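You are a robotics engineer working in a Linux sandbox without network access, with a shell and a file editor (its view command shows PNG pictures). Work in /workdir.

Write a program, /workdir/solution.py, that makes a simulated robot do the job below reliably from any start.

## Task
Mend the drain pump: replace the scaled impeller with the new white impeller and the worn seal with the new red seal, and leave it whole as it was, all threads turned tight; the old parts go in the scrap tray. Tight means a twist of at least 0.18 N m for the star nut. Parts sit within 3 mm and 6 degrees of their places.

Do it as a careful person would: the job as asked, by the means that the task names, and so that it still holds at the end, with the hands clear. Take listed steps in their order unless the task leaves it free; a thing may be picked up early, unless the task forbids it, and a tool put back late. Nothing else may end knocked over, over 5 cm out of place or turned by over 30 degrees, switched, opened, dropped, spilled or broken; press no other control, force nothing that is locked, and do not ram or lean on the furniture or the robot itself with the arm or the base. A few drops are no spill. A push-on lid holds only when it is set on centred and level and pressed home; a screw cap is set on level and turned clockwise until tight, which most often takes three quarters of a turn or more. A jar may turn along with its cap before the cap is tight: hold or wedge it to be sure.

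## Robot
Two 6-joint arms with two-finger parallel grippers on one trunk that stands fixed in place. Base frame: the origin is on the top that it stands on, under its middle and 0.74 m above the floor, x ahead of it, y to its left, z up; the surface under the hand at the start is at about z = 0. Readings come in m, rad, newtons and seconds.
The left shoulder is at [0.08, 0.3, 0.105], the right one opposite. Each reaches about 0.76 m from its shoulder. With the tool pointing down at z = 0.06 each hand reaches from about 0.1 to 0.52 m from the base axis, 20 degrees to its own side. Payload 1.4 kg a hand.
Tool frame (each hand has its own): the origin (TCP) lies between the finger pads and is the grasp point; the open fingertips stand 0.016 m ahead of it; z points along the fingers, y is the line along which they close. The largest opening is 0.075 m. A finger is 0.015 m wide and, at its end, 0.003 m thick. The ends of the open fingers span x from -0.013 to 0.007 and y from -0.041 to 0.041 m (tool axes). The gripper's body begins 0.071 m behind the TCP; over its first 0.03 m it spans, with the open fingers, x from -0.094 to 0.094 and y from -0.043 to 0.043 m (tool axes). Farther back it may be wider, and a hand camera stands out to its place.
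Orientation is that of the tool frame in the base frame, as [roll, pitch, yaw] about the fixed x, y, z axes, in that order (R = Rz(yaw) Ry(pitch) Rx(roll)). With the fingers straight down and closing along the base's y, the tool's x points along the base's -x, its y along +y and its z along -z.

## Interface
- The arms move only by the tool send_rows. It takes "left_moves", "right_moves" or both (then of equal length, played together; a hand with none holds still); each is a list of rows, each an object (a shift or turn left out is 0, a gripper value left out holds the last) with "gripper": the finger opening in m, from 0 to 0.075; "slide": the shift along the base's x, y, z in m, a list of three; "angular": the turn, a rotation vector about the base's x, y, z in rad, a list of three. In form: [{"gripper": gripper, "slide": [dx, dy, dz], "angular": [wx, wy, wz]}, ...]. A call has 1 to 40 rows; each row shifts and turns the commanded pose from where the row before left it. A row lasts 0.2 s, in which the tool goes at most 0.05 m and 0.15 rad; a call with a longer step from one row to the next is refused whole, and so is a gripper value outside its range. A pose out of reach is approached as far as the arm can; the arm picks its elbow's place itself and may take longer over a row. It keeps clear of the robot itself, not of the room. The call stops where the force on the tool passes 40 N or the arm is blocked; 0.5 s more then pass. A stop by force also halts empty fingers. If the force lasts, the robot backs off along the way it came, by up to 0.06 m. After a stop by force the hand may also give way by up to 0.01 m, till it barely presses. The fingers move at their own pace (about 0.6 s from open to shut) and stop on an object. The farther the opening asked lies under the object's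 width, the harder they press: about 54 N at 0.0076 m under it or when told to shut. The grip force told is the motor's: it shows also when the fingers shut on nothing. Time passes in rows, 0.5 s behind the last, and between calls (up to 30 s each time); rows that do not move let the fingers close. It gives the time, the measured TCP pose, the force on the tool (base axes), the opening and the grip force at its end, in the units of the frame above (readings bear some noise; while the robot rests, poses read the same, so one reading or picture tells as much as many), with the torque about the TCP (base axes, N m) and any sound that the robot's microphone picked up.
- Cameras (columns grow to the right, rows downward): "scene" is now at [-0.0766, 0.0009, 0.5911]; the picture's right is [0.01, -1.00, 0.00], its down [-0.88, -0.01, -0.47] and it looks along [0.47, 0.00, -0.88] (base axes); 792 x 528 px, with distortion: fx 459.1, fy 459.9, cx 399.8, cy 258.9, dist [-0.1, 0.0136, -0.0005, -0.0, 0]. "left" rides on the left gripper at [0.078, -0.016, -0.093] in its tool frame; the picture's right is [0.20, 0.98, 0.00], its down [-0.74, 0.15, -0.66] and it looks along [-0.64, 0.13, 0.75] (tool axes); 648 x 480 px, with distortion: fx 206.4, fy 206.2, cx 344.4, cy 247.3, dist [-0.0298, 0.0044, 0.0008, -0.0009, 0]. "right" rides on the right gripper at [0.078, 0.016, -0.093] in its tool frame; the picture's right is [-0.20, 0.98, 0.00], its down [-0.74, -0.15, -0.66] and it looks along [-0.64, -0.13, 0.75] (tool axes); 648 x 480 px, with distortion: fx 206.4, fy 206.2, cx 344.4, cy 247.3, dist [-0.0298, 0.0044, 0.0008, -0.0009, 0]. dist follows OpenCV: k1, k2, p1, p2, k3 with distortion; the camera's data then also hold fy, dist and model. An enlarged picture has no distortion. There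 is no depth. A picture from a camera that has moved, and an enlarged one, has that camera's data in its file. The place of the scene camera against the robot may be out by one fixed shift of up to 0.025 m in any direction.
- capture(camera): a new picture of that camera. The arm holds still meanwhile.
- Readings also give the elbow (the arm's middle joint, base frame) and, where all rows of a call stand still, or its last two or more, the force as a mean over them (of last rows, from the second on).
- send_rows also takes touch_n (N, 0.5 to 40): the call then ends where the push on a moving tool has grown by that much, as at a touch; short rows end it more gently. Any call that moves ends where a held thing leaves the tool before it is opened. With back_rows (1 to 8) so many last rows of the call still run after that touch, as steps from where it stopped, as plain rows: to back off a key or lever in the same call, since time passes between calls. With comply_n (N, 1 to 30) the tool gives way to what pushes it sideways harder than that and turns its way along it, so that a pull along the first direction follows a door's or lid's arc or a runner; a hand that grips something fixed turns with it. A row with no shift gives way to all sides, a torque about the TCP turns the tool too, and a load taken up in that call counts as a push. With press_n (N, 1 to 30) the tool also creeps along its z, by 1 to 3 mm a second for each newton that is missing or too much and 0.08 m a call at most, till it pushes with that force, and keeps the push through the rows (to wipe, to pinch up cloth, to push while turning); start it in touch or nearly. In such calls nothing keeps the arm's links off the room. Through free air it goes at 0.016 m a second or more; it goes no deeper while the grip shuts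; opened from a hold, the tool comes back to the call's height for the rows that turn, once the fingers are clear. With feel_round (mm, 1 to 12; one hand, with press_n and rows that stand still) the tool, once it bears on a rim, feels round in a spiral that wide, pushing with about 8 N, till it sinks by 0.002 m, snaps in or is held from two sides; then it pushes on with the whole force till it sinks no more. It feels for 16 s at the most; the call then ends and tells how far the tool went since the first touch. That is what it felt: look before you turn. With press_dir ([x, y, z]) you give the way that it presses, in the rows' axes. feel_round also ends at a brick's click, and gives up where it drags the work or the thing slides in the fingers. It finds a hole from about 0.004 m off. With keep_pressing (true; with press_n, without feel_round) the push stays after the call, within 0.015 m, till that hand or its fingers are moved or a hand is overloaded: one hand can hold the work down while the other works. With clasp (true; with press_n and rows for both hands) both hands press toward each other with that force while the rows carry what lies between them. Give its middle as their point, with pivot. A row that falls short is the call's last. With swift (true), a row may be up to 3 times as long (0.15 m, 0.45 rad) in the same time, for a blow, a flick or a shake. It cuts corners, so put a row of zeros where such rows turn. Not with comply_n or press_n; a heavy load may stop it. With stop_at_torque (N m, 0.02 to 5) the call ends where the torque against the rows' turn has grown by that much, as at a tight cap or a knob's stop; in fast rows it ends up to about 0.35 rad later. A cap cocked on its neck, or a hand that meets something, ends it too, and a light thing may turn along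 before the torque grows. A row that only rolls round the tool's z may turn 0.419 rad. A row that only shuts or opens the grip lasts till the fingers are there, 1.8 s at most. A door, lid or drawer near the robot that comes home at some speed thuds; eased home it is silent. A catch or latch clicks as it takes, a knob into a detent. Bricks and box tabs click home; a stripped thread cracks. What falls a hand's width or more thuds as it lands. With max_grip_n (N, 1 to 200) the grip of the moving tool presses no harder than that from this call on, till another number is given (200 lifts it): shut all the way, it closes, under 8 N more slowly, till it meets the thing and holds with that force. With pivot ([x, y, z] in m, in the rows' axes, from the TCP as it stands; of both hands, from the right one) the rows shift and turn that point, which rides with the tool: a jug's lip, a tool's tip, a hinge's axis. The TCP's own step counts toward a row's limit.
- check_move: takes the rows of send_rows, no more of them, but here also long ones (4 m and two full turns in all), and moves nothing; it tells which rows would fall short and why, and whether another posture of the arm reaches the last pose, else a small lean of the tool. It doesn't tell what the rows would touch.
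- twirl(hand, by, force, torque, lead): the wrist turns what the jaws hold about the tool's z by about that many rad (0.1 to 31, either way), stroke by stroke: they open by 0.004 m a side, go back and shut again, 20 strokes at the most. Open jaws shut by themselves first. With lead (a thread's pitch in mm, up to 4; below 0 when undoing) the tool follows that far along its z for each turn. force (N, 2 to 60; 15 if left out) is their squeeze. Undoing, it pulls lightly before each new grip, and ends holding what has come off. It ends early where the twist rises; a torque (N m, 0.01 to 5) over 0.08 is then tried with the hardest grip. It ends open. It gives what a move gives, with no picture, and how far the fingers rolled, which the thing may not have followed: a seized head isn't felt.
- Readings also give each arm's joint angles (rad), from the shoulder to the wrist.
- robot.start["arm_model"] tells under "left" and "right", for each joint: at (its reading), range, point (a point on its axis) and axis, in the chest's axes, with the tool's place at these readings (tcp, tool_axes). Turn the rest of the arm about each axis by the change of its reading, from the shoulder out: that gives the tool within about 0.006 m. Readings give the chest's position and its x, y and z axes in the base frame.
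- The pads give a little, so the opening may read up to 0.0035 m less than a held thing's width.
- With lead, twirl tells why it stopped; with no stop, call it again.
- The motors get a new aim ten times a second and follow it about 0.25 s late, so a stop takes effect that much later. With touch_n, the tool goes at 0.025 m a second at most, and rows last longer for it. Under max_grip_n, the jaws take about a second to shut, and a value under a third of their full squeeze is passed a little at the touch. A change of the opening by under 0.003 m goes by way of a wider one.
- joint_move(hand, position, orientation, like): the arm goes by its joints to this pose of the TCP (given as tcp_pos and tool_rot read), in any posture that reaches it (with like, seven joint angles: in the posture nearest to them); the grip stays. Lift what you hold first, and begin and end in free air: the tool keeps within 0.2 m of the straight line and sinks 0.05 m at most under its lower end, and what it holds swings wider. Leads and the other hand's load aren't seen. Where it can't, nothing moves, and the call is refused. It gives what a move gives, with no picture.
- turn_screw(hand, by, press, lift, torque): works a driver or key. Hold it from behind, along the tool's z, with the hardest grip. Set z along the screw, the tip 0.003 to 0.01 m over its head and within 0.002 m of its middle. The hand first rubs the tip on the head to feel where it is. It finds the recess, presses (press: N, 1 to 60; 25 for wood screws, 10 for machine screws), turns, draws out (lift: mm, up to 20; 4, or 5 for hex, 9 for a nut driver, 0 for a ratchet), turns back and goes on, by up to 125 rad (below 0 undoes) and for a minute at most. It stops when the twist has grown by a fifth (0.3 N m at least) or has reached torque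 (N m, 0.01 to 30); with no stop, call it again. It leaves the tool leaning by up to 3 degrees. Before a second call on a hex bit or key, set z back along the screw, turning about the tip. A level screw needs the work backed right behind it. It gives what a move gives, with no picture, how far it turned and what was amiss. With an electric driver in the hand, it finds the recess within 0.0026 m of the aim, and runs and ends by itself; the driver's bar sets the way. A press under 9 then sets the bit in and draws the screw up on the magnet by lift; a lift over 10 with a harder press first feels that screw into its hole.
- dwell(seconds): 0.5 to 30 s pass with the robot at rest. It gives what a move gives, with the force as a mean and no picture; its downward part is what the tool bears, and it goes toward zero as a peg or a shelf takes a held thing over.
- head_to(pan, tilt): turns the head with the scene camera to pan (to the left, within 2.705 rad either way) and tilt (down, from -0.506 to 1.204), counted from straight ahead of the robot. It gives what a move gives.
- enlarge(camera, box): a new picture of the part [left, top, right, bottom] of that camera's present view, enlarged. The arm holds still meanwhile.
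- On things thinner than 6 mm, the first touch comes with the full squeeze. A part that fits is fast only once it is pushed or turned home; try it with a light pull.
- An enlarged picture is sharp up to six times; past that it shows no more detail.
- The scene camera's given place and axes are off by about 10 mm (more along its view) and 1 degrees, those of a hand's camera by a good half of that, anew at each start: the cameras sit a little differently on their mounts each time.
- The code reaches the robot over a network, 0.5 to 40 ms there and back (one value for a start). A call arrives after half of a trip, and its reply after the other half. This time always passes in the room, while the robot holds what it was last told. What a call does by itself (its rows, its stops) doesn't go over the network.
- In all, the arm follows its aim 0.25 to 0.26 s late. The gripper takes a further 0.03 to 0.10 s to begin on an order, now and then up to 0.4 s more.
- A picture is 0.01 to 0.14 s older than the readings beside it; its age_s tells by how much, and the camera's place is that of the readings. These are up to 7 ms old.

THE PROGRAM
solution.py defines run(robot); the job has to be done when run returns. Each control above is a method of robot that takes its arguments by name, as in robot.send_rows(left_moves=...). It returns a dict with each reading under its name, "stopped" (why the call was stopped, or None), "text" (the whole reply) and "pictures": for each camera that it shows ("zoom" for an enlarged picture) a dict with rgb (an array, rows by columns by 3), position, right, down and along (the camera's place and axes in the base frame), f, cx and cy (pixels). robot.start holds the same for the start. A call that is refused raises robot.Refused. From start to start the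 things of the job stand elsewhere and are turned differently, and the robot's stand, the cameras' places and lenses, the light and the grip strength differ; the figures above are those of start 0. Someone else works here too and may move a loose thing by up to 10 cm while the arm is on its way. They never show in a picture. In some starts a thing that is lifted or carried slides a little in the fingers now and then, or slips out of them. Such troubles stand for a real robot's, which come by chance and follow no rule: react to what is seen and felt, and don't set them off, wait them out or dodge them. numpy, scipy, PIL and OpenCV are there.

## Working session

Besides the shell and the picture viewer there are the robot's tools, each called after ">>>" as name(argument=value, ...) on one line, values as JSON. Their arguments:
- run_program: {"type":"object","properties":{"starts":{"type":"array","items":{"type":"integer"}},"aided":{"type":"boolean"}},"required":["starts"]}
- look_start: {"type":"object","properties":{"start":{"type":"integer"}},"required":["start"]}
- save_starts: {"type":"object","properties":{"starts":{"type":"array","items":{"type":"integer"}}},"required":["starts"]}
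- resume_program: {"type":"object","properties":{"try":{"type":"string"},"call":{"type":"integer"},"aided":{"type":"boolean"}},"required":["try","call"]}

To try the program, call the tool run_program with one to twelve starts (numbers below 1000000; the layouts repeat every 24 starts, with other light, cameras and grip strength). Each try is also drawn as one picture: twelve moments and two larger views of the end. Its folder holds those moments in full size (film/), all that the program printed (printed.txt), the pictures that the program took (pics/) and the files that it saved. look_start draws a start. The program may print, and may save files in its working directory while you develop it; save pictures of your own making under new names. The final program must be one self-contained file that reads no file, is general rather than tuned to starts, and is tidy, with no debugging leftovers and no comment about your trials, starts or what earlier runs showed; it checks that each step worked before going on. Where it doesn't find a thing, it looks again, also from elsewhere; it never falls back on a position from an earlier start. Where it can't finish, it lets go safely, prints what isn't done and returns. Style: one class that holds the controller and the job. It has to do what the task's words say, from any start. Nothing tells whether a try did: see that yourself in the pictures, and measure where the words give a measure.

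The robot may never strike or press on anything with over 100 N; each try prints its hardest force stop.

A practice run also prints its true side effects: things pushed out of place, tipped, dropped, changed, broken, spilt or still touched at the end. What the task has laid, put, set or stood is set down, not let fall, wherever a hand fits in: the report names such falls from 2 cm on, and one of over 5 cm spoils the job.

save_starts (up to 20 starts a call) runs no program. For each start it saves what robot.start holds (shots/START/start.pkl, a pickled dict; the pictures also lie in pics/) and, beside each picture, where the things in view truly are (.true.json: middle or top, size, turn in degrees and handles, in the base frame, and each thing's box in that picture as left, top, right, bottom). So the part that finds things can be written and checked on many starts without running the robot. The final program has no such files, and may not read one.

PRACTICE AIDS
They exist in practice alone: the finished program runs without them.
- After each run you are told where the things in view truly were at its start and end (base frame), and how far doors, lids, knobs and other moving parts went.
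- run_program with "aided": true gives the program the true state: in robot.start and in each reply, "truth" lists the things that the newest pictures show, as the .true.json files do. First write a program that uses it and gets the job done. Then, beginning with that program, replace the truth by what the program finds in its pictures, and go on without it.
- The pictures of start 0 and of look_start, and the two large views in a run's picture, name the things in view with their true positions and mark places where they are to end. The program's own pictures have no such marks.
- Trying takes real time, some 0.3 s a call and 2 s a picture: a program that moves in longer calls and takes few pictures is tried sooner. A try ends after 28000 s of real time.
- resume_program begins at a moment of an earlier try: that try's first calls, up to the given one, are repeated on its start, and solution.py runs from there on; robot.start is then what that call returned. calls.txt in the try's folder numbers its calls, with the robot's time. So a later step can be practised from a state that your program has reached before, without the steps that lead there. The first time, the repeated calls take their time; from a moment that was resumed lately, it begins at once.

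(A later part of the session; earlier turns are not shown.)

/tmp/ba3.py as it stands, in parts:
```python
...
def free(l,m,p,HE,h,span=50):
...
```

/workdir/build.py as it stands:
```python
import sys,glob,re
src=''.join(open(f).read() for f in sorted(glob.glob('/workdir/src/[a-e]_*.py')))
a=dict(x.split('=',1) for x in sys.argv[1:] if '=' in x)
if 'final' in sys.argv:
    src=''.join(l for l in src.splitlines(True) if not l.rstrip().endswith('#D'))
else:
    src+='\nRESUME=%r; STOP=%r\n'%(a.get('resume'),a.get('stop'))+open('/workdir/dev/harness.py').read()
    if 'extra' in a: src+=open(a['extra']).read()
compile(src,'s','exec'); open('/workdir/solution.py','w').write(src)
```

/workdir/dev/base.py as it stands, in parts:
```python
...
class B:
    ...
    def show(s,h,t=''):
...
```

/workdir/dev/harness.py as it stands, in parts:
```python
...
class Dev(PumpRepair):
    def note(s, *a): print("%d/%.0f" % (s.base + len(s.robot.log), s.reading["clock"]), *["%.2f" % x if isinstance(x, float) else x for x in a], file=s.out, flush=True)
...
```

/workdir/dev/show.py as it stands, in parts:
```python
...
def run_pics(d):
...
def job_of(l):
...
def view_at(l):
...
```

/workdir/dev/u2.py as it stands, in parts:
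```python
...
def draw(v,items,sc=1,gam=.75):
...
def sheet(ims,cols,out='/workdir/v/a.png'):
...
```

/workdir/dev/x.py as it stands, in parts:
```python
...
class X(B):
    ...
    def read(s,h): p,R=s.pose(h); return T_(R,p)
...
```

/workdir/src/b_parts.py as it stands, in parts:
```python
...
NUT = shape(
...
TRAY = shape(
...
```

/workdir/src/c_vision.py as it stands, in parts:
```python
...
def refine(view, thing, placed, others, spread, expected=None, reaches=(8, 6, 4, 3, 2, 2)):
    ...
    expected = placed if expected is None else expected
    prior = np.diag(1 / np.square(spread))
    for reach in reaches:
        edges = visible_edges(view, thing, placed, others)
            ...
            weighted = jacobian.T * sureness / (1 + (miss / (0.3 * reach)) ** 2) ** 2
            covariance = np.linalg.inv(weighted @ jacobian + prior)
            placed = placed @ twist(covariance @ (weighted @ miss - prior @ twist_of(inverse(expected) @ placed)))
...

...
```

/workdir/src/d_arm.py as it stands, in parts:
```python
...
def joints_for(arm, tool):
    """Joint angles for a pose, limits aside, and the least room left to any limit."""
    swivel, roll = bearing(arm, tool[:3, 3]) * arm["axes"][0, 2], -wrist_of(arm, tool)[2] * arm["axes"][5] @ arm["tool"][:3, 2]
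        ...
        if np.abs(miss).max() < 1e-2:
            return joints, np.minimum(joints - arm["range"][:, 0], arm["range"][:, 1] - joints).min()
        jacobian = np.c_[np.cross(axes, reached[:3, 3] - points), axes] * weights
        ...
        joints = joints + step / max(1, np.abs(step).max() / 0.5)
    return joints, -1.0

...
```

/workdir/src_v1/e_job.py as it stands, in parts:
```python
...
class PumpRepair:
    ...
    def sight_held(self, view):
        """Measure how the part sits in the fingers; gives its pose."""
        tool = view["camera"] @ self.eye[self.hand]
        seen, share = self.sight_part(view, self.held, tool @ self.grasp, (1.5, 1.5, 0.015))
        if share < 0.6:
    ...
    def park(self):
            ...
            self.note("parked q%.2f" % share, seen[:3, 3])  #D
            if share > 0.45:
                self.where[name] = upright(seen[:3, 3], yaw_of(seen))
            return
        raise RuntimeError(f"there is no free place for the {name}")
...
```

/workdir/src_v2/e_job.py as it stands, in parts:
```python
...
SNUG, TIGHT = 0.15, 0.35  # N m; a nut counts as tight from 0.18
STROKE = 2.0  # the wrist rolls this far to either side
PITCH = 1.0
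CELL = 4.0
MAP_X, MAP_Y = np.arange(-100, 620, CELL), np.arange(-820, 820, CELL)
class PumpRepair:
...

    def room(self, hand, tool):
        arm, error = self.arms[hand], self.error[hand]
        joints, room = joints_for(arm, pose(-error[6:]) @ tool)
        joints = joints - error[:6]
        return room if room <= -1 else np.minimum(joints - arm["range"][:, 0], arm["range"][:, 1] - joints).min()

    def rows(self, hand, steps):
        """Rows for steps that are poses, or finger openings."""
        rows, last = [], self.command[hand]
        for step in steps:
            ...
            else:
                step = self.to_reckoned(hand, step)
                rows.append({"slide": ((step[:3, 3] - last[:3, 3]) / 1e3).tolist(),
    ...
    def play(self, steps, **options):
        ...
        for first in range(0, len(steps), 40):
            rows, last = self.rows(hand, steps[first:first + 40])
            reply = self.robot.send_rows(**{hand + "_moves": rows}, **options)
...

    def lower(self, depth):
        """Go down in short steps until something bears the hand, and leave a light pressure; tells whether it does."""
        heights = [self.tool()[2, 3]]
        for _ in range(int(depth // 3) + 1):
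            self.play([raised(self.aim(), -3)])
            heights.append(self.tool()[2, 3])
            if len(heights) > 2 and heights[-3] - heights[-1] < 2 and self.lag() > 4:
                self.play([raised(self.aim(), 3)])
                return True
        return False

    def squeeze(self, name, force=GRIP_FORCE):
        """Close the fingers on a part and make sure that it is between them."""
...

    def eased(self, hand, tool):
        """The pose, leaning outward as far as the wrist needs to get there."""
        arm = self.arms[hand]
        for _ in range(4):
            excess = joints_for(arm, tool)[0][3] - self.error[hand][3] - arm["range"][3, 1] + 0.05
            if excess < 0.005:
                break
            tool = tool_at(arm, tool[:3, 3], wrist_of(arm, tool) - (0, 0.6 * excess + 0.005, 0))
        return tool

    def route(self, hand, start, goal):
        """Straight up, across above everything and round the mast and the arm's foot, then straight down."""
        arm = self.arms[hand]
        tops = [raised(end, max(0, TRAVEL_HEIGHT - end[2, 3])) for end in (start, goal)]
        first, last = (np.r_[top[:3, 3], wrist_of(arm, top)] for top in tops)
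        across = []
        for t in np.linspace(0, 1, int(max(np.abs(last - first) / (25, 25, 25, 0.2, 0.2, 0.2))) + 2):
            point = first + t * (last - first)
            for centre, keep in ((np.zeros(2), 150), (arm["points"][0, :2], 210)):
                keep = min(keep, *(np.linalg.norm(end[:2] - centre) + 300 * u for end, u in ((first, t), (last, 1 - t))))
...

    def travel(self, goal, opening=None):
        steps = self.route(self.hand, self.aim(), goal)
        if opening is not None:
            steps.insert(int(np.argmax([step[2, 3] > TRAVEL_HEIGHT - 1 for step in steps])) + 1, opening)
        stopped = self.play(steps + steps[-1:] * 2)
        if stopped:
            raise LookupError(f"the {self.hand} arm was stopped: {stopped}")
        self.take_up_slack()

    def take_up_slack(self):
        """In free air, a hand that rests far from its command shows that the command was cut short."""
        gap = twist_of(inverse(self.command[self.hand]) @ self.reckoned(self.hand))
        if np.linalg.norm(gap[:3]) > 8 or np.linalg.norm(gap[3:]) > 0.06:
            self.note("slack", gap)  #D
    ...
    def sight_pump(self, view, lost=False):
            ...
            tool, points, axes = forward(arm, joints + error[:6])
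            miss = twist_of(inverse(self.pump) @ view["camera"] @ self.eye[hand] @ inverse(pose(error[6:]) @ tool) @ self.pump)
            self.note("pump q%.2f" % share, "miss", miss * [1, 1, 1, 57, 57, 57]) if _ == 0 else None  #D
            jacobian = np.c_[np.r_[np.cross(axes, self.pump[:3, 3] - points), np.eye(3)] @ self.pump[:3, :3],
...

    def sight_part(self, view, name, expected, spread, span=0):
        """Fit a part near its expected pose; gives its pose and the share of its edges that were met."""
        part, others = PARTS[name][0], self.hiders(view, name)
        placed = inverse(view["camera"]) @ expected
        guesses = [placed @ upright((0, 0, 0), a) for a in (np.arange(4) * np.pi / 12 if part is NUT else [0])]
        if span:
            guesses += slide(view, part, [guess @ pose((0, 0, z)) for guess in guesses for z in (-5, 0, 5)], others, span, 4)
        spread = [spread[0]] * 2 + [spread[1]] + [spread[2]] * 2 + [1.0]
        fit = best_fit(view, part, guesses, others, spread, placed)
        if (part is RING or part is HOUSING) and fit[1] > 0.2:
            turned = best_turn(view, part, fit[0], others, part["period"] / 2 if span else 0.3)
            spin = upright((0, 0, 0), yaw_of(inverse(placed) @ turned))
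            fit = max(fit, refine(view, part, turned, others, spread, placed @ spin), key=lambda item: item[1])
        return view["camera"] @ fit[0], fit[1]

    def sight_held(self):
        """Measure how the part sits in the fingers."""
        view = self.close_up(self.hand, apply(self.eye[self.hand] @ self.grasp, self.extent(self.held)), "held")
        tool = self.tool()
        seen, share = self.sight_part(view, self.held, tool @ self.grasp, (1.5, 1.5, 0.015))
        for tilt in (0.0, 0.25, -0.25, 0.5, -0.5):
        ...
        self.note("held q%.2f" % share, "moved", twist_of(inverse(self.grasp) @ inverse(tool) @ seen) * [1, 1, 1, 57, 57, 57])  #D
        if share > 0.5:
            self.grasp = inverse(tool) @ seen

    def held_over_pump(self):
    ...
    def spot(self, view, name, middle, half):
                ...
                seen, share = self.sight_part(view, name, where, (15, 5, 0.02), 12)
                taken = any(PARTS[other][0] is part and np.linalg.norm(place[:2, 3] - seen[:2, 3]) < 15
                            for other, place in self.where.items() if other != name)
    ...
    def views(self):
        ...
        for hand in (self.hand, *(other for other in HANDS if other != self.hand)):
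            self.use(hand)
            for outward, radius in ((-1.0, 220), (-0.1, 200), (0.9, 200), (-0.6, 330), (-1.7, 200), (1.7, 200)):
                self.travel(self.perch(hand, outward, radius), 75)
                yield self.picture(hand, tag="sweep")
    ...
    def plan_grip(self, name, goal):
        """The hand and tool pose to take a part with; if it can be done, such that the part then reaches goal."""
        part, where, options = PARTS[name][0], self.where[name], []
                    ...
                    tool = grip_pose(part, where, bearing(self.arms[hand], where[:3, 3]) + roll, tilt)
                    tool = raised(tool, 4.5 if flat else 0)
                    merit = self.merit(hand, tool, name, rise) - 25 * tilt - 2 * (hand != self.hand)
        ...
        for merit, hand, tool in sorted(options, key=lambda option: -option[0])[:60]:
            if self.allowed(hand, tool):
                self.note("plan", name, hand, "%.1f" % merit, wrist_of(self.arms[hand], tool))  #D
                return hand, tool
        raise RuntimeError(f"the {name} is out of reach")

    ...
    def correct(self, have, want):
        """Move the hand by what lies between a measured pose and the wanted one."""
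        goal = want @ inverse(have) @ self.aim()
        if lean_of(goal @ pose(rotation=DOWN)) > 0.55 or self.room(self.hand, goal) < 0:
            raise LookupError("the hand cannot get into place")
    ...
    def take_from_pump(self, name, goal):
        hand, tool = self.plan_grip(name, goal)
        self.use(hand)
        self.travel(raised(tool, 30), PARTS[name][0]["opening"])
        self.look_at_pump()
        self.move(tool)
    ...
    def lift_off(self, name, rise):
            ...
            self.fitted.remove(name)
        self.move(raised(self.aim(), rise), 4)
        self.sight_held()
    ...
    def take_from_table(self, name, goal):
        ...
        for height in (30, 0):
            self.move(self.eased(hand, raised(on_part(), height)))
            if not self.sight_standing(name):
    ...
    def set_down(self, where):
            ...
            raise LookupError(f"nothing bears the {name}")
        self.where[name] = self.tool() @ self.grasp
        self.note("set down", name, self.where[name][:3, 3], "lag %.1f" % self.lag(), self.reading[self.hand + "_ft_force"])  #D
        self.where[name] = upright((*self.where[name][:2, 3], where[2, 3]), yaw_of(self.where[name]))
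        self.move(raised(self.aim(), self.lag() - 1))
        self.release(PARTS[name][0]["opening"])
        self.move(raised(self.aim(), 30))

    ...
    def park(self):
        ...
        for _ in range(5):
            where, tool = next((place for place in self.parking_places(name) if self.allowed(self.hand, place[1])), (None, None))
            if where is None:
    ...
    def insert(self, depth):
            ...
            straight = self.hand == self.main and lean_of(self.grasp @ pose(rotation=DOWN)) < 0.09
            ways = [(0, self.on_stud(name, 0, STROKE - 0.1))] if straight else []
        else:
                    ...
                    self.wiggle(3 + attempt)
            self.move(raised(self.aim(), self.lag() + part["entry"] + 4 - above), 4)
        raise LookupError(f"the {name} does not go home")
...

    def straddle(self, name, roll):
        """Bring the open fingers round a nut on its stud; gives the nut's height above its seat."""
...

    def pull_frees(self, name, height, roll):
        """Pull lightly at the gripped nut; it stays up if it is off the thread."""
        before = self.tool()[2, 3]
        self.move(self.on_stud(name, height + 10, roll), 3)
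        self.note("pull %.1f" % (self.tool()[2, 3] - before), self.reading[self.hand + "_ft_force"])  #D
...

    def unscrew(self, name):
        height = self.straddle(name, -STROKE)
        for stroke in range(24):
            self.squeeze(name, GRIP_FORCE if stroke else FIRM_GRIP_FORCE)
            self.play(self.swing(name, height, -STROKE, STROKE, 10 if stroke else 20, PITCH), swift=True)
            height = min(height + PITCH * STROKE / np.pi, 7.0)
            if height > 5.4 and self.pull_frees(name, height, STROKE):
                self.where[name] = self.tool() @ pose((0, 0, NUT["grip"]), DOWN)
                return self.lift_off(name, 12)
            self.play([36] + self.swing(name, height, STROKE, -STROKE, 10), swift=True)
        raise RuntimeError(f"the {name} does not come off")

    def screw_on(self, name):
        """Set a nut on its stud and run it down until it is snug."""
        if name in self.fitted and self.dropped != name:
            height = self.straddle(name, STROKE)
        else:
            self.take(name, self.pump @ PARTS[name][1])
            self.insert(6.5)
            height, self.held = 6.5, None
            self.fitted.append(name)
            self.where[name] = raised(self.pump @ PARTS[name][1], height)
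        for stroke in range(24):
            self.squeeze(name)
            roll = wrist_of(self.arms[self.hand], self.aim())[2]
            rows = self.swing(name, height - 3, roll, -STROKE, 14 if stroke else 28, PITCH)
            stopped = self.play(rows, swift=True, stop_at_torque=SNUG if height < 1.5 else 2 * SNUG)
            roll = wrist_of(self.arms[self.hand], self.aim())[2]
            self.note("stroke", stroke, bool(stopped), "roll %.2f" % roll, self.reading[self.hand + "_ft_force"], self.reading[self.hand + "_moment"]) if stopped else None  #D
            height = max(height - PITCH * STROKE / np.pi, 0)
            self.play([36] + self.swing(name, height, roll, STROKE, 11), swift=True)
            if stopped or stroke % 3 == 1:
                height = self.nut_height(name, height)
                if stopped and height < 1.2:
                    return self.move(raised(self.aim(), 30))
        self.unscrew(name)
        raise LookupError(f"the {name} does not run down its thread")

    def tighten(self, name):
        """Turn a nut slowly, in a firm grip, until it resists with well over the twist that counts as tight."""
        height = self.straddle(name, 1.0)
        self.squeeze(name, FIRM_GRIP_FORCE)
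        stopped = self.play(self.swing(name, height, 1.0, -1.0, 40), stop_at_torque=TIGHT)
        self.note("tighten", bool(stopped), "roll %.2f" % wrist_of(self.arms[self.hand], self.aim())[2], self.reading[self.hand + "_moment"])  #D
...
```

View /workdir/v/a.png

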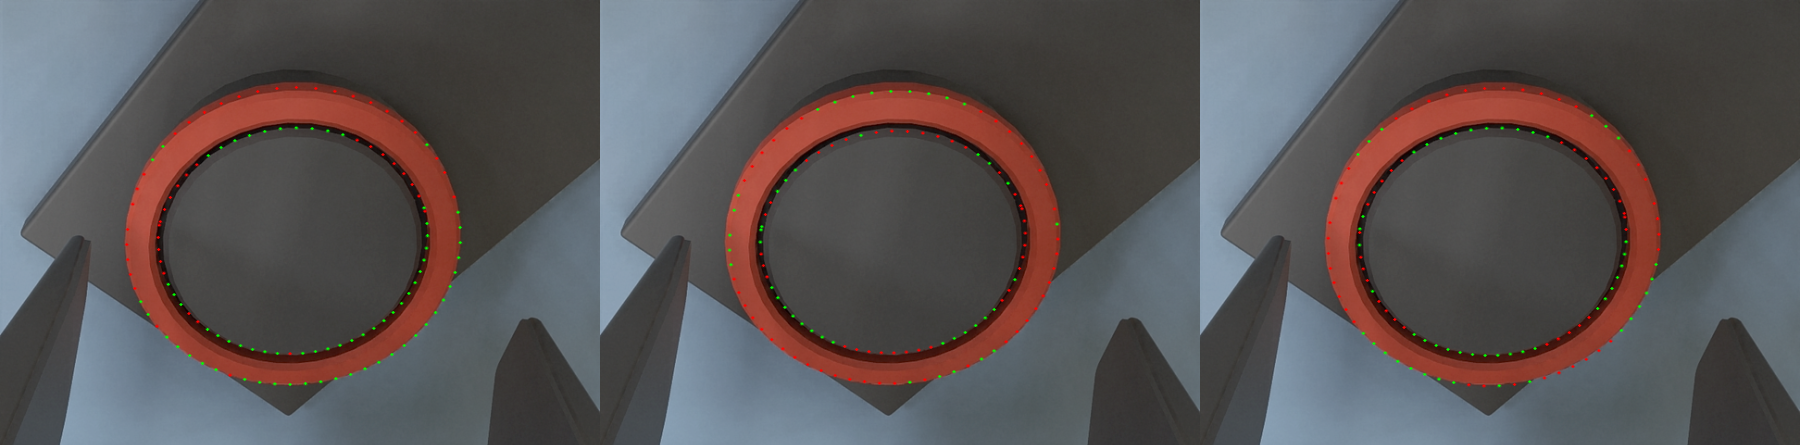

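```bash
cd /workdir; cat > dev/ed.py <<'E'
import re
B,C,D,J,A=['/workdir/src/%s.py'%n for n in ('b_parts','c_vision','d_arm','e_job','a_geom')]
def sub(f,a,b,n=1):
    s=open(f).read(); assert s.count(a)>=1,(f,a); assert n==0 or s.count(a)==n,(a,s.count(a)); open(f,'w').write(s.replace(a,b))
def method(name,new,f=J):
    """replace a whole method (or top-level function)"""
    s=open(f).read(); ind='    ' if f==J else ''
    m=re.search(r'^%sdef %s\(.*?(?=^\n+(%s(def|#)|\S)|\Z)'%(ind,name,ind),s,re.S|re.M); assert m,name
    open(f,'w').write(s[:m.start()]+new.strip('\n')+'\n'+s[m.end():] if new else s[:m.start()]+s[m.end():].lstrip('\n'))
E
python3 - <<'E'
exec(open('/workdir/dev/ed.py').read())
sub(C,'''    prior = np.diag(1 / np.square(spread))
''','''    prior, damping = np.diag(1 / np.square(spread)), np.diag([0, 0, 0, 0, 0, 1e4])
''')
sub(C,"np.linalg.inv(weighted @ jacobian + prior)","np.linalg.inv(weighted @ jacobian + prior + damping)")
method('sight_part','''
    def sight_part(self, view, name, expected, spread, span=0):
        """Fit a part near its expected pose; gives its pose and the share of its edges that were met."""
        part, others = PARTS[name][0], self.hiders(view, name)
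        placed, period = inverse(view["camera"]) @ expected, part["period"]
        spread = [spread[0]] * 2 + [spread[1]] + [spread[2]] * 2 + [1.0]
        guesses = [placed @ upright((0, 0, 0), a) for a in (np.arange(4) * period / 4 if 0 < period < 2 else [0])]
        if span:
            guesses += slide(view, part, [guess @ pose((0, 0, z)) for guess in guesses for z in (-5, 0, 5)], others, span, 4)
        fits = [best_fit(view, part, guesses, others, spread, placed)]
        if period and part is not TRAY and fits[0][1] > 0.2:
            turned = best_turn(view, part, fits[0][0], others, period / 2 if span or period < 2 else 0.3)
            placed = placed @ upright((0, 0, 0), yaw_of(inverse(placed) @ turned))
            fits.append(refine(view, part, turned, others, spread, placed))
        fit = max(fits, key=lambda fit: fit[1])
        if 0.2 < fit[1] < 0.75:
            guesses = slide(view, part, [fit[0] @ pose((0, 0, z)) for z in (-3, 0, 3)], others, 12, 3)
            fit = max(fit, best_fit(view, part, guesses, others, spread, placed), key=lambda fit: fit[1])
        return view["camera"] @ fit[0], fit[1]
''')
E
cat > /tmp/t5.py <<'E'
__name__='x'
import sys; sys.argv=['x','014_start2']
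exec(open('/workdir/dev/show.py').read())
import re
for run in ('014_start7','014_start4','014_start23'):
    P=run_pics('/workdir/runs/'+run); res={}
    for line in open('/workdir/runs/%s/out.txt'%run):
        m=re.match(r'(\d+)/\d+ (held|standing) q([\d.]+)',line)
        if not m: continue
        n=int(m.group(1)); j,v=view_at(P[n])
        if m.group(2)=='held':
            name=j.held; seen,q=j.sight_part(v,name,j.tool()@j.grasp,(1.5,1.5,.015))
        else:
            c=v['camera']; name=min((k for k in j.where if k not in j.fitted and k!=j.held),key=lambda k:np.linalg.norm(project(v,apply(inverse(c),j.where[k][:3,3]+(0,0,15)))-v['size']/2)); seen,q=j.sight_part(v,name,j.where[name],(5,4,.015),24)
        res.setdefault((m.group(2),name.split()[-1] if 'nut' in name else name),[]).append((float(m.group(3)),q))
    print(run)
    for k,r in sorted(res.items()): r=np.array(r); print('  ',k,len(r),'old mean/min',r[:,0].mean().round(2),r[:,0].min(),'new',r[:,1].mean().round(2),r[:,1].min().round(2))
E
python3 /tmp/t5.py
```

```text
014_start7
   ('held', 'clamp ring') 7 old mean/min 0.93 0.89 new 0.93 0.88
   ('held', 'housing') 6 old mean/min 0.9 0.87 new 0.9 0.87
   ('held', 'nut') 21 old mean/min 0.84 0.7 new 0.77 0.36
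   ('held', 'red seal') 13 old mean/min 0.71 0.57 new 0.75 0.48
   ('held', 'scaled impeller') 2 old mean/min 0.85 0.84 new 0.87 0.86
   ('held', 'white impeller') 12 old mean/min 0.38 0.0 new 0.75 0.43
   ('held', 'worn seal') 2 old mean/min 0.96 0.94 new 0.97 0.94
   ('standing', 'clamp ring') 3 old mean/min 0.87 0.83 new 0.87 0.83
   ('standing', 'housing') 3 old mean/min 0.94 0.93 new 0.94 0.93
   ('standing', 'nut') 9 old mean/min 0.73 0.61 new 0.73 0.62
   ('standing', 'red seal') 6 old mean/min 0.52 0.46 new 0.86 0.57
   ('standing', 'scrap tray') 1 old mean/min 0.98 0.98 new 0.98 0.98
   ('standing', 'white impeller') 7 old mean/min 0.5 0.38 new 0.89 0.83
   ('standing', 'worn seal') 1 old mean/min 0.96 0.96 new 0.92 0.92
014_start4
   ('held', 'clamp ring') 6 old mean/min 0.92 0.85 new 0.92 0.85
   ('held', 'housing') 6 old mean/min 0.89 0.84 new 0.89 0.84
   ('held', 'nut') 21 old mean/min 0.85 0.78 new 0.85 0.78
   ('held', 'red seal') 8 old mean/min 0.59 0.53 new 0.69 0.0
   ('held', 'scaled impeller') 2 old mean/min 0.68 0.52 new 0.81 0.78
   ('held', 'white impeller') 4 old mean/min 0.72 0.47 new 0.81 0.78
   ('held', 'worn seal') 2 old mean/min 0.66 0.61 new 0.96 0.93
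   ('standing', 'clamp ring') 3 old mean/min 0.95 0.94 new 0.95 0.94
   ('standing', 'housing') 3 old mean/min 0.92 0.91 new 0.92 0.91
   ('standing', 'nut') 19 old mean/min 0.7 0.13 new 0.71 0.12
   ('standing', 'red seal') 2 old mean/min 0.6 0.55 new 0.87 0.83
   ('standing', 'scrap tray') 2 old mean/min 0.87 0.87 new 0.86 0.85
   ('standing', 'white impeller') 4 old mean/min 0.64 0.32 new 0.83 0.79
014_start23
   ('held', 'clamp ring') 8 old mean/min 0.92 0.88 new 0.92 0.88
   ('held', 'housing') 6 old mean/min 0.9 0.86 new 0.9 0.86
   ('held', 'nut') 23 old mean/min 0.88 0.79 new 0.87 0.8
   ('held', 'red seal') 5 old mean/min 0.82 0.64 new 0.97 0.92
   ('held', 'scaled impeller') 2 old mean/min 0.88 0.87 new 0.8 0.79
   ('held', 'white impeller') 5 old mean/min 0.76 0.68 new 0.81 0.79
   ('held', 'worn seal') 2 old mean/min 0.55 0.46 new 0.96 0.94
   ('standing', 'clamp ring') 3 old mean/min 0.92 0.91 new 0.92 0.92
   ('standing', 'housing') 3 old mean/min 0.94 0.93 new 0.94 0.93
   ('standing', 'nut') 21 old mean/min 0.76 0.64 new 0.77 0.67
   ('standing', 'red seal') 2 old mean/min 0.79 0.7 new 0.89 0.87
   ('standing', 'scrap tray') 2 old mean/min 0.98 0.97 new 0.98 0.97
   ('standing', 'white impeller') 2 old mean/min 0.82 0.79 new 0.81 0.76
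```

```bash
cd /workdir; cat > /tmp/t6.py <<'E'
__name__='x'
import sys; sys.argv=['x','014_start2']
exec(open('/workdir/dev/show.py').read())
import re
ims=[]
for run in ('014_start7','014_start4'):
    P=run_pics('/workdir/runs/'+run)
    for line in open('/workdir/runs/%s/out.txt'%run):
        m=re.match(r'(\d+)/\d+ (held) q([\d.]+)',line)
        if not m: continue
        n=int(m.group(1)); j,v=view_at(P[n]); name=j.held
        if 'nut' in name or 'ring' in name or 'hous' in name: continue
        seen,q=j.sight_part(v,name,j.tool()@j.grasp,(1.5,1.5,.015))
        if q<.66:
            j.close_up=lambda *a:v; print(run,n,name,q,end=' '); j.sight_held()
            ims.append(draw(v,[(PARTS[name][0],j.eye[j.hand]@j.grasp,j.hiders(v,name))],380/v['rgb'].shape[1]))
sheet(ims[:10],5)
E
python3 /tmp/t6.py
```

```text
014_start7 380 white impeller 0.4444444444444444 held q0.89 moved [-3.14  1.73  4.02 -0.5   0.11  1.85]
014_start7 386 white impeller 0.4339622641509434 held q0.89 moved [-3.28  2.06  3.99 -0.06  0.31  1.94]
014_start7 392 white impeller 0.5555555555555556 held q0.85 moved [-3.35  2.12  4.02 -0.03  0.37  2.08]
014_start7 460 red seal 0.5596330275229358 held q0.99 moved [-0.22  4.7   4.31 -0.82  1.22  0.04]
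014_start7 464 red seal 0.6545454545454545 held q0.95 moved [-0.46  1.87  1.11 -1.98  0.1   0.1 ]
014_start7 480 red seal 0.47540983606557374 held q0.95 moved [ -0.47   0.85   1.22 -14.4    0.42  -0.57]
014_start4 359 red seal 0.6513761467889908 held q0.94 moved [-1.11  2.13  1.79 -0.67  1.13 -0.33]
014_start4 372 red seal 0.6513761467889908 held q0.97 moved [-0.55  2.15  1.45 -1.12 -0.81 -0.12]
014_start4 383 red seal 0.64 held q0.64 moved [-0.65  1.39 -2.81  0.5   0.14 -0.25]
014_start4 393 red seal 0.0 held q1.00 moved [-0.27  2.78  1.19  0.95  0.83 -0.11]
```

View /workdir/v/a.png

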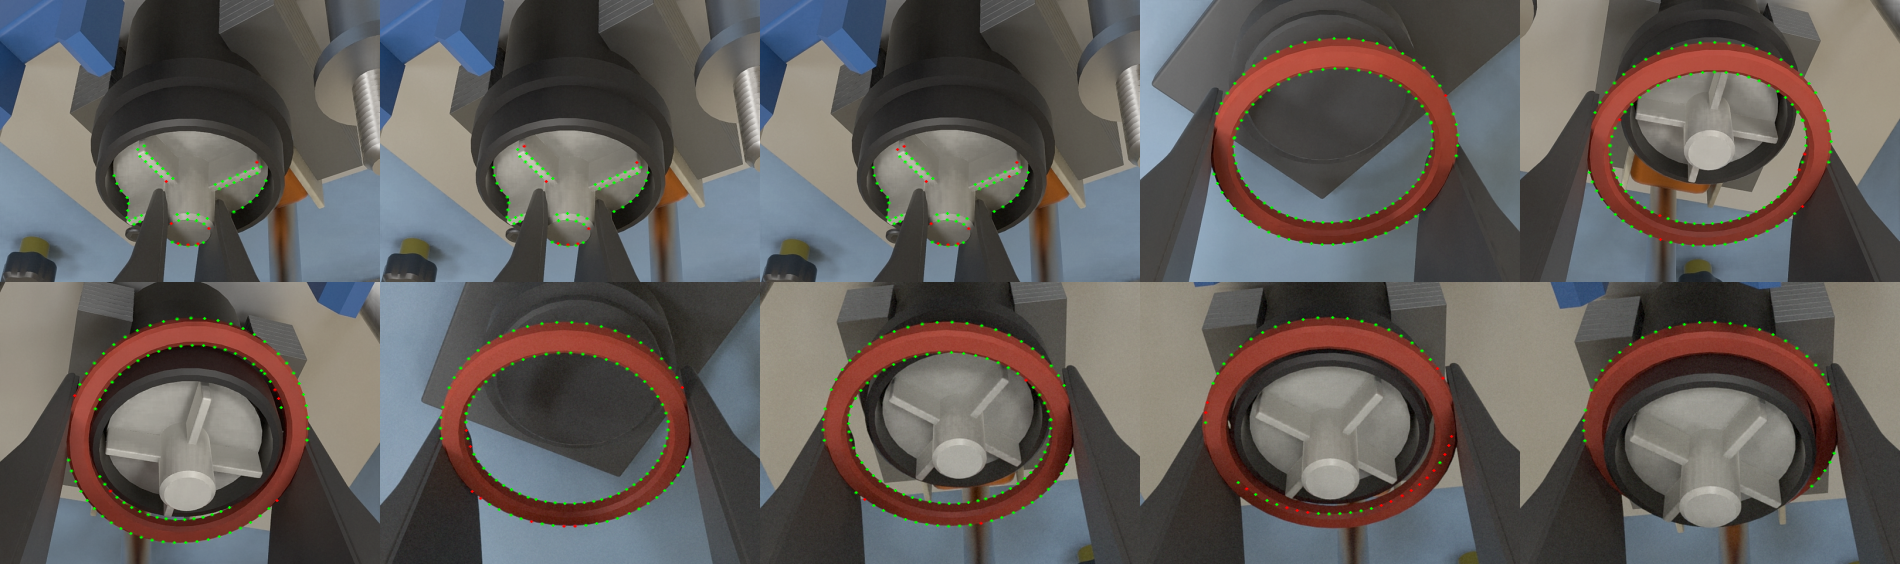

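```bash
cd /workdir; python3 - <<'E'
exec(open('/workdir/dev/ed.py').read())
method('lower','''
    def lower(self, depth):
        """Go down in short steps until something bears the hand, and leave a light pressure; tells whether it does."""
        heights = [self.tool()[2, 3]]
        for _ in range(int(depth // 3) + 3):
            self.play([raised(self.aim(), -3)])
            heights.append(self.tool()[2, 3])
            if len(heights) > 2 and heights[-3] - heights[-1] < 2 and self.lag() > 8.5:
                self.play([raised(self.aim(), 5 - self.lag())])
                return True
        return False
''')
method('eased','''
    def eased(self, hand, tool):
        """The pose, leaning and then shifted outward as far as the wrist needs to get there."""
        arm = self.arms[hand]
        for _ in range(12):
            excess = joints_for(arm, tool)[0][3] - self.error[hand][3] - arm["range"][3, 1] + 0.04
            if excess < 0.005:
                break
            position, wrist = tool[:3, 3].copy(), wrist_of(arm, tool)
            if wrist[1] > -0.2:
                wrist[1] -= min(0.8 * excess, 0.05)
            else:
                position[:2] += unit(position[:2] - arm["points"][0, :2]) * 300 * excess
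            tool = tool_at(arm, position, wrist)
        return tool

    def rise(self, height, length=8.0):
        self.move(self.eased(self.hand, raised(self.aim(), height)), length)
''')
method('travel','''
    def travel(self, goal, opening=None):
        for _ in range(3):
            steps = self.route(self.hand, self.aim(), goal)
            if opening is not None:
                steps.insert(int(np.argmax([step[2, 3] > TRAVEL_HEIGHT - 1 for step in steps])) + 1, opening)
            stopped = self.play(steps + steps[-1:] * 2)
            if stopped != "out of reach":
                break
        if stopped:
            raise LookupError(f"the {self.hand} arm was stopped: {stopped}")
        self.take_up_slack()
''')
sub(J,"self.move(raised(self.aim(), 30))","self.rise(30)",0)
sub(J,"self.move(raised(self.aim(), rise), 4)","self.rise(rise, 4)")
sub(J,"self.move(raised(self.aim(), self.lag() + part[\"entry\"] + 4 - above), 4)","self.rise(self.lag() + part[\"entry\"] + 4 - above, 4)")
sub(J,"self.move(self.on_stud(name, height + 10, roll), 3)","self.rise(10, 3)")
sub(J,"""        goal = want @ inverse(have) @ self.aim()
        if lean_of(goal @ pose(rotation=DOWN)) > 0.55 or self.room(self.hand, goal) < 0:""","""        goal = want @ inverse(have) @ self.aim()
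        if lean_of(goal @ pose(rotation=DOWN)) > 0.55 or self.room(self.hand, goal) < -0.01:""")
sub(J,"""            if self.allowed(hand, tool):
                self.note("plan",""","""            self.use(hand)
            if self.allowed(tool):
                self.note("plan",""")
sub(J,"                return hand, tool\n","                return tool\n")
sub(J,'''"""The hand and tool pose to take a part with; if it can be done, such that the part then reaches goal."""''','''"""Choose the hand and the tool pose to take a part with; if it can be done, such that it then reaches goal."""''')
sub(J,"""        hand, tool = self.plan_grip(name, goal)
        self.use(hand)
""","""        tool = self.plan_grip(name, goal)
""")
sub(J,"""            hand, tool = self.plan_grip(name, goal)
            self.use(hand)
            planned = self.where[name]
""","""            tool, planned = self.plan_grip(name, goal), self.where[name]
""")
sub(J,'["camera"] @ self.eye[hand]\n        if np.linalg','["camera"] @ self.eye[self.hand]\n        if np.linalg')
sub(J,"self.move(self.eased(hand, raised(on_part(), height)))","self.move(self.eased(self.hand, raised(on_part(), height)))")
method('allowed','''
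    def allowed(self, goal):
        """Whether the arm can go to a pose without meeting the robot itself."""
        steps = self.route(self.hand, self.aim(), goal)[::-3][::-1]
        reply = self.robot.check_move(**{self.hand + "_moves": self.rows(steps[-40:])[0]})
        self.note("allowed", reply["text"][:150]) if "short" in reply["text"] else None  #D
        return "fall short" not in reply["text"]
''')
sub(J,"self.allowed(self.hand, ","self.allowed(",0)
sub(J,"def rows(self, hand, steps):","def rows(self, steps):")
sub(J,"rows, last = [], self.command[hand]","rows, last = [], self.command[self.hand]")
sub(J,"step = self.to_reckoned(hand, step)","step = self.to_reckoned(self.hand, step)")
sub(J,"self.rows(hand, steps[first","self.rows(steps[first")
sub(J,"tool = raised(tool, 4.5 if flat else 0)","tool = raised(tool, 4.5 if flat else 7 * tilt if part is IMPELLER else 0)")
sub(J,"""        if share > 0.5:
            self.where[name] = upright(seen[:3, 3], yaw_of(seen))
        return share > 0.5""","""        if share > 0.45:
            self.where[name] = upright(seen[:3, 3], yaw_of(seen))
        return share > 0.45""")
sub(J,"np.linalg.norm(place[:2, 3] - seen[:2, 3]) < 15","np.linalg.norm(place[:2, 3] - seen[:2, 3]) < 24")
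sub(J,"""        self.where[name] = self.tool() @ self.grasp
        self.note("set down",""","""        self.where[name] = self.tool() @ self.grasp
        if self.where[name][2, 3] > where[2, 3] + 9:
            self.free[np.hypot(*np.ix_(MAP_X - where[0, 3], MAP_Y - where[1, 3])) < 30] = False
            raise LookupError(f"something is in the way of the {name}")
        self.note("set down",""")
E
sed -n '/def set_down/,/def place_is_free/p' src/e_job.py; python3 build.py; python3 - <<'E'
__name__='x'
import sys; sys.argv=['x','014_start2']
exec(open('/workdir/dev/show.py').read())
P=run_pics('/workdir/runs/014_start2'); j=job_of(P[121]); a=j.arms['left']
for r in (139,170,220):
  for z in (130,145,160,185):
    print(r,z,end=' ')
    for roll in (-2,0,2):
        t=tool_at(a,np.array([60+r*.7,300-r*.714,z]),(0,0,roll)); e=j.eased('left',t); print('| shift %.0f lean %.2f room %.2f'%(np.linalg.norm(e[:3,3]-t[:3,3]),wrist_of(a,e)[1],j.room('left',e)),end='')
    print()
a=j.arms['right']
for roll in (-2,0,2): print(joints_for(a,tool_at(a,np.array([200,-150,120]),(0,0,roll))))
E
```

```text
    def set_down(self, where):
        """Lower the held part until it stands, let go and draw back."""
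        name = self.held
        self.move(raised(nearest_turn(PARTS[name][0], where, self.tool() @ self.grasp) @ inverse(self.grasp), 9))
        if not self.lower(30):
            raise LookupError(f"nothing bears the {name}")
        self.where[name] = self.tool() @ self.grasp
        if self.where[name][2, 3] > where[2, 3] + 9:
            self.free[np.hypot(*np.ix_(MAP_X - where[0, 3], MAP_Y - where[1, 3])) < 30] = False
            raise LookupError(f"something is in the way of the {name}")
        self.note("set down", name, self.where[name][:3, 3], "lag %.1f" % self.lag(), self.reading[self.hand + "_ft_force"])  #D
        self.where[name] = upright((*self.where[name][:2, 3], where[2, 3]), yaw_of(self.where[name]))
        self.move(raised(self.aim(), self.lag() - 1))
        self.release(PARTS[name][0]["opening"])
        self.rise(30)

    def place_is_free(self, where):
139 130 | shift 6 lean -0.21 room 0.10| shift 0 lean -0.01 room 0.07| shift 6 lean -0.21 room 0.12
139 145 | shift 23 lean -0.21 room 0.09| shift 0 lean -0.13 room 0.08| shift 25 lean -0.20 room 0.10
139 160 | shift 39 lean -0.22 room 0.09| shift 7 lean -0.21 room 0.08| shift 39 lean -0.22 room 0.09
139 185 | shift 70 lean -0.25 room 0.08| shift 45 lean -0.25 room 0.07| shift 70 lean -0.25 room 0.08
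170 130 | shift 0 lean -0.08 room 0.08| shift 0 lean 0.00 room 0.09| shift 0 lean -0.08 room 0.09
170 145 | shift 0 lean -0.17 room 0.09| shift 0 lean -0.05 room 0.06| shift 0 lean -0.17 room 0.10
170 160 | shift 15 lean -0.20 room 0.08| shift 0 lean -0.14 room 0.07| shift 15 lean -0.20 room 0.09
170 185 | shift 65 lean -0.20 room 0.07| shift 51 lean -0.20 room 0.06| shift 66 lean -0.20 room 0.07
220 130 | shift 0 lean 0.00 room 0.08| shift 0 lean 0.00 room 0.10| shift 0 lean 0.00 room 0.09
220 145 | shift 0 lean -0.05 room 0.07| shift 0 lean -0.01 room 0.05| shift 0 lean -0.05 room 0.07
220 160 | shift 0 lean -0.12 room 0.07| shift 0 lean -0.08 room 0.05| shift 0 lean -0.12 room 0.07
220 185 | shift 8 lean -0.21 room 0.07| shift 0 lean -0.20 room 0.06| shift 15 lean -0.20 room 0.07
(array([ 0.61, -0.31,  2.11,  1.35,  1.57,  1.79]), np.float64(0.18923830100320904))
(array([ 0.82, -0.09,  1.93,  1.3 ,  1.57, -0.  ]), np.float64(0.23582510186947236))
(array([ 1.03, -0.31,  2.11,  1.35,  1.57, -1.79]), np.float64(0.1892270056124541))
```

```bash
cd /workdir; python3 - <<'E'
__name__='x'
import sys; sys.argv=['x','014_start2']
exec(open('/workdir/dev/show.py').read())
for run in sorted(glob.glob('/workdir/runs/014*')):
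    e=pickle.load(open(run+'/end.pkl','rb')); print(run[-8:],[np.round(e['error'][h],3).tolist() for h in HANDS if e['error'][h].any()])
P=run_pics('/workdir/runs/014_start2'); j=job_of(P[121]); a=j.arms['left']; print(j.error['left'])
t=tool_at(a,np.array([60+139*.7,300-139*.714,130]),(0,0,2)); print(joints_for(a,t),j.room('left',t)); e=j.eased('left',t); print(joints_for(a,e),j.room('left',e), joints_for(a,j.to_reckoned('left',e)))
E
```

```text
_start10 [[0.003, 0.012, -0.003, -0.035, 0.011, -0.078, -6.534, -3.512, 3.057]]
4_start2 [[0.005, 0.011, -0.008, -0.117, 0.011, 0.033, -28.887, 2.62, 3.306]]
_start23 [[-0.011, 0.009, -0.007, -0.021, -0.036, 0.076, -7.757, -6.964, 0.665]]
4_start3 [[0.001, 0.009, -0.002, -0.002, 0.0, 0.036, -2.018, 1.933, 1.562]]
4_start4 [[0.013, 0.017, -0.005, -0.03, 0.021, -0.024, -4.711, 1.573, 1.546], [-0.002, 0.005, -0.002, -0.006, 0.003, 0.029, -5.186, 0.023, 0.594]]
4_start5 [[0.004, 0.016, -0.003, 0.0, 0.02, 0.05, 0.697, 4.657, 1.406], [-0.008, 0.024, 0.004, 0.042, 0.041, 0.009, 4.053, 1.476, 2.933]]
4_start6 [[-0.007, 0.011, 0.0, 0.016, -0.005, 0.082, 1.237, -3.951, 1.597]]
4_start7 [[0.002, -0.003, 0.002, 0.041, 0.035, -0.054, 10.026, -5.617, -3.072]]
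[  0.02   0.    -0.    -0.11   0.     0.04 -27.16   0.86   2.64]
(array([ 0.47, -0.57,  2.21,  1.5 ,  1.57,  1.68]), np.float64(0.036112674031943515)) -0.011913869055395487
(array([ 0.39, -0.74,  2.3 ,  1.39,  1.49,  1.6 ]), np.float64(0.14919621506322134)) 0.11553103364524886 (array([ 0.29, -0.64,  2.28,  1.42,  1.47,  1.48]), np.float64(0.11555313520099242))
```

```bash
cd /workdir; python3 - <<'E'
exec(open('/workdir/dev/ed.py').read())
method('to_reckoned','''
    def motor_angles(self, hand, tool):
        """What the joints read when the tool truly is at a pose, and whether there is such a posture."""
        error = self.error[hand]
        joints, found = joints_for(self.arms[hand], pose(-error[6:]) @ tool)
        return joints - error[:6], found

    def to_reckoned(self, hand, tool):
        return forward(self.arms[hand], self.motor_angles(hand, tool)[0])[0]
''')
method('room','''
    def room(self, hand, tool):
        """The least angle left to any joint's limit; negative for a pose out of reach."""
        (joints, found), (low, high) = self.motor_angles(hand, tool), self.arms[hand]["range"].T
        return np.minimum(joints - low, high - joints).min() if found else -1.0
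''')
sub(J,'excess = joints_for(arm, tool)[0][3] - self.error[hand][3] - arm["range"][3, 1] + 0.04','excess = self.motor_angles(hand, tool)[0][3] - arm["range"][3, 1] + 0.04')
sub(D,'"""Joint angles for a pose, limits aside, and the least room left to any limit."""','"""Joint angles for a pose, limits aside, and whether they reach it."""')
sub(D,'return joints, np.minimum(joints - arm["range"][:, 0], arm["range"][:, 1] - joints).min()','return joints, True')
sub(D,'return joints, -1.0','return joints, False')
E
python3 build.py; python3 - <<'E'
__name__='x'
import sys; sys.argv=['x','014_start2']
exec(open('/workdir/dev/show.py').read())
P=run_pics('/workdir/runs/014_start2'); j=job_of(P[121]); a=j.arms['left']
for r in (139,170):
  for z in (130,145,160,185):
    print(r,z,end=' ')
    for roll in (-2,0,2):
        t=tool_at(a,np.array([60+r*.7,300-r*.714,z]),(0,0,roll)); e=j.eased('left',t); print('| shift %.0f lean %.2f room %.2f'%(np.linalg.norm(e[:3,3]-t[:3,3]),wrist_of(a,e)[1],j.room('left',e)),end='')
    print()
E
```

```text
139 130 | shift 0 lean -0.12 room 0.04| shift 0 lean 0.00 room 0.06| shift 0 lean -0.08 room 0.04
139 145 | shift 4 lean -0.20 room 0.04| shift 0 lean -0.05 room 0.04| shift 0 lean -0.19 room 0.04
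139 160 | shift 21 lean -0.21 room 0.04| shift 0 lean -0.15 room 0.04| shift 18 lean -0.20 room 0.04
139 185 | shift 51 lean -0.24 room 0.04| shift 18 lean -0.25 room 0.04| shift 48 lean -0.24 room 0.04
170 130 | shift 0 lean -0.02 room 0.04| shift 0 lean 0.00 room 0.09| shift 0 lean 0.00 room 0.04
170 145 | shift 0 lean -0.10 room 0.04| shift 0 lean -0.01 room 0.04| shift 0 lean -0.08 room 0.04
170 160 | shift 0 lean -0.18 room 0.04| shift 0 lean -0.09 room 0.04| shift 0 lean -0.16 room 0.04
170 185 | shift 40 lean -0.20 room 0.04| shift 5 lean -0.22 room 0.04| shift 39 lean -0.20 room 0.04
```

```bash
cd /workdir; python3 - <<'E'
exec(open('/workdir/dev/ed.py').read())
sub(J,"STROKE = 2.0  # the wrist rolls this far to either side\n","STROKE = 2.0  # the wrist rolls this far to either side\nEASY_ROLL = 0.4  # near the middle of its roll the wrist reaches highest\n")
sub(J,"self.on_stud(name, 0, STROKE - 0.1)","self.on_stud(name, 0, EASY_ROLL)")
method('straddle','''
    def straddle(self, name):
        """Bring the open fingers round a nut on its stud; gives the nut's height above its seat."""
        self.use(self.main)
        self.travel(self.on_stud(name, 30, EASY_ROLL), NUT["opening"])
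        height = self.nut_height(name, self.off_seat(name, self.where[name])[1])
        self.move(self.on_stud(name, height, EASY_ROLL))
        self.look_at_pump()
        self.move(self.on_stud(name, height, EASY_ROLL))
        return height

    def roll_to(self, name, height, roll):
        """Let go of a nut and roll the fingers round it."""
        self.play([36] + self.swing(name, height, roll, 0.36), swift=True)
''')
method('swing','''
    def swing(self, name, height, last, step, lead=0.0):
        """Poses round a nut from the present roll to the last, rising by lead with each turn."""
        first = wrist_of(self.arms[self.hand], self.aim())[2]
        return [self.on_stud(name, height + lead * (roll - first) / (2 * np.pi), roll)
                for roll in np.linspace(first, last, int(abs(last - first) / step) + 2)[1:]]
''')
method('pull_frees','''
    def pull_frees(self):
        """Pull lightly at the gripped nut; it stays up if it is off the thread."""
        aim, before = self.aim(), self.tool()[2, 3]
        self.move(raised(aim, 10), 3)
        self.note("pull %.1f" % (self.tool()[2, 3] - before), self.reading[self.hand + "_ft_force"])  #D
        if self.tool()[2, 3] - before > 3.5:
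            return True
        self.move(aim, 3)
        return False
''')
method('unscrew','''
    def unscrew(self, name):
        height = self.straddle(name)
        for stroke in range(30):
            last = STROKE if height < 5.1 else EASY_ROLL
            self.roll_to(name, height, -STROKE)
            self.squeeze(name, GRIP_FORCE if stroke else FIRM_GRIP_FORCE)
            self.play(self.swing(name, height, last, 0.4 if stroke else 0.2, PITCH), swift=True)
            height = min(height + PITCH * (last + STROKE) / (2 * np.pi), 7.0)
            if last == EASY_ROLL and self.pull_frees():
                self.where[name] = self.tool() @ pose((0, 0, NUT["grip"]), DOWN)
                return self.lift_off(name, 12)
        raise RuntimeError(f"the {name} does not come off")
''')
method('screw_on','''
    def screw_on(self, name):
        """Set a nut on its stud and run it down until it is snug."""
        if name in self.fitted and self.dropped != name:
            height = self.straddle(name)
        else:
            self.take(name, self.pump @ PARTS[name][1])
            self.insert(6.5)
            height, self.held = 6.5, None
            self.fitted.append(name)
            self.where[name] = raised(self.pump @ PARTS[name][1], height)
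        for stroke in range(24):
            self.squeeze(name)
            rows = self.swing(name, height - 3, -STROKE, 0.29 if stroke else 0.14, PITCH)
            stopped = self.play(rows, swift=True, stop_at_torque=SNUG if height < 1.5 else 2 * SNUG)
            self.note("stroke", stroke, bool(stopped), self.reading[self.hand + "_ft_force"], self.reading[self.hand + "_moment"]) if stopped else None  #D
            height = max(height - PITCH * STROKE / np.pi, 0)
            if stopped or stroke % 3 == 2:
                self.roll_to(name, height, EASY_ROLL)
                height = self.nut_height(name, height)
                if stopped and height < 1.2:
                    return self.rise(30)
            self.roll_to(name, height, STROKE)
        self.unscrew(name)
        raise LookupError(f"the {name} does not run down its thread")
''')
sub(J,"height = self.straddle(name, 1.0)\n","height = self.straddle(name)\n        self.roll_to(name, height, 1.0)\n")
sub(J,"self.swing(name, height, 1.0, -1.0, 40)","self.swing(name, height, -1.0, 0.052)")
E
python3 build.py; cp -r src src_v3
```

```text
(no output)
```

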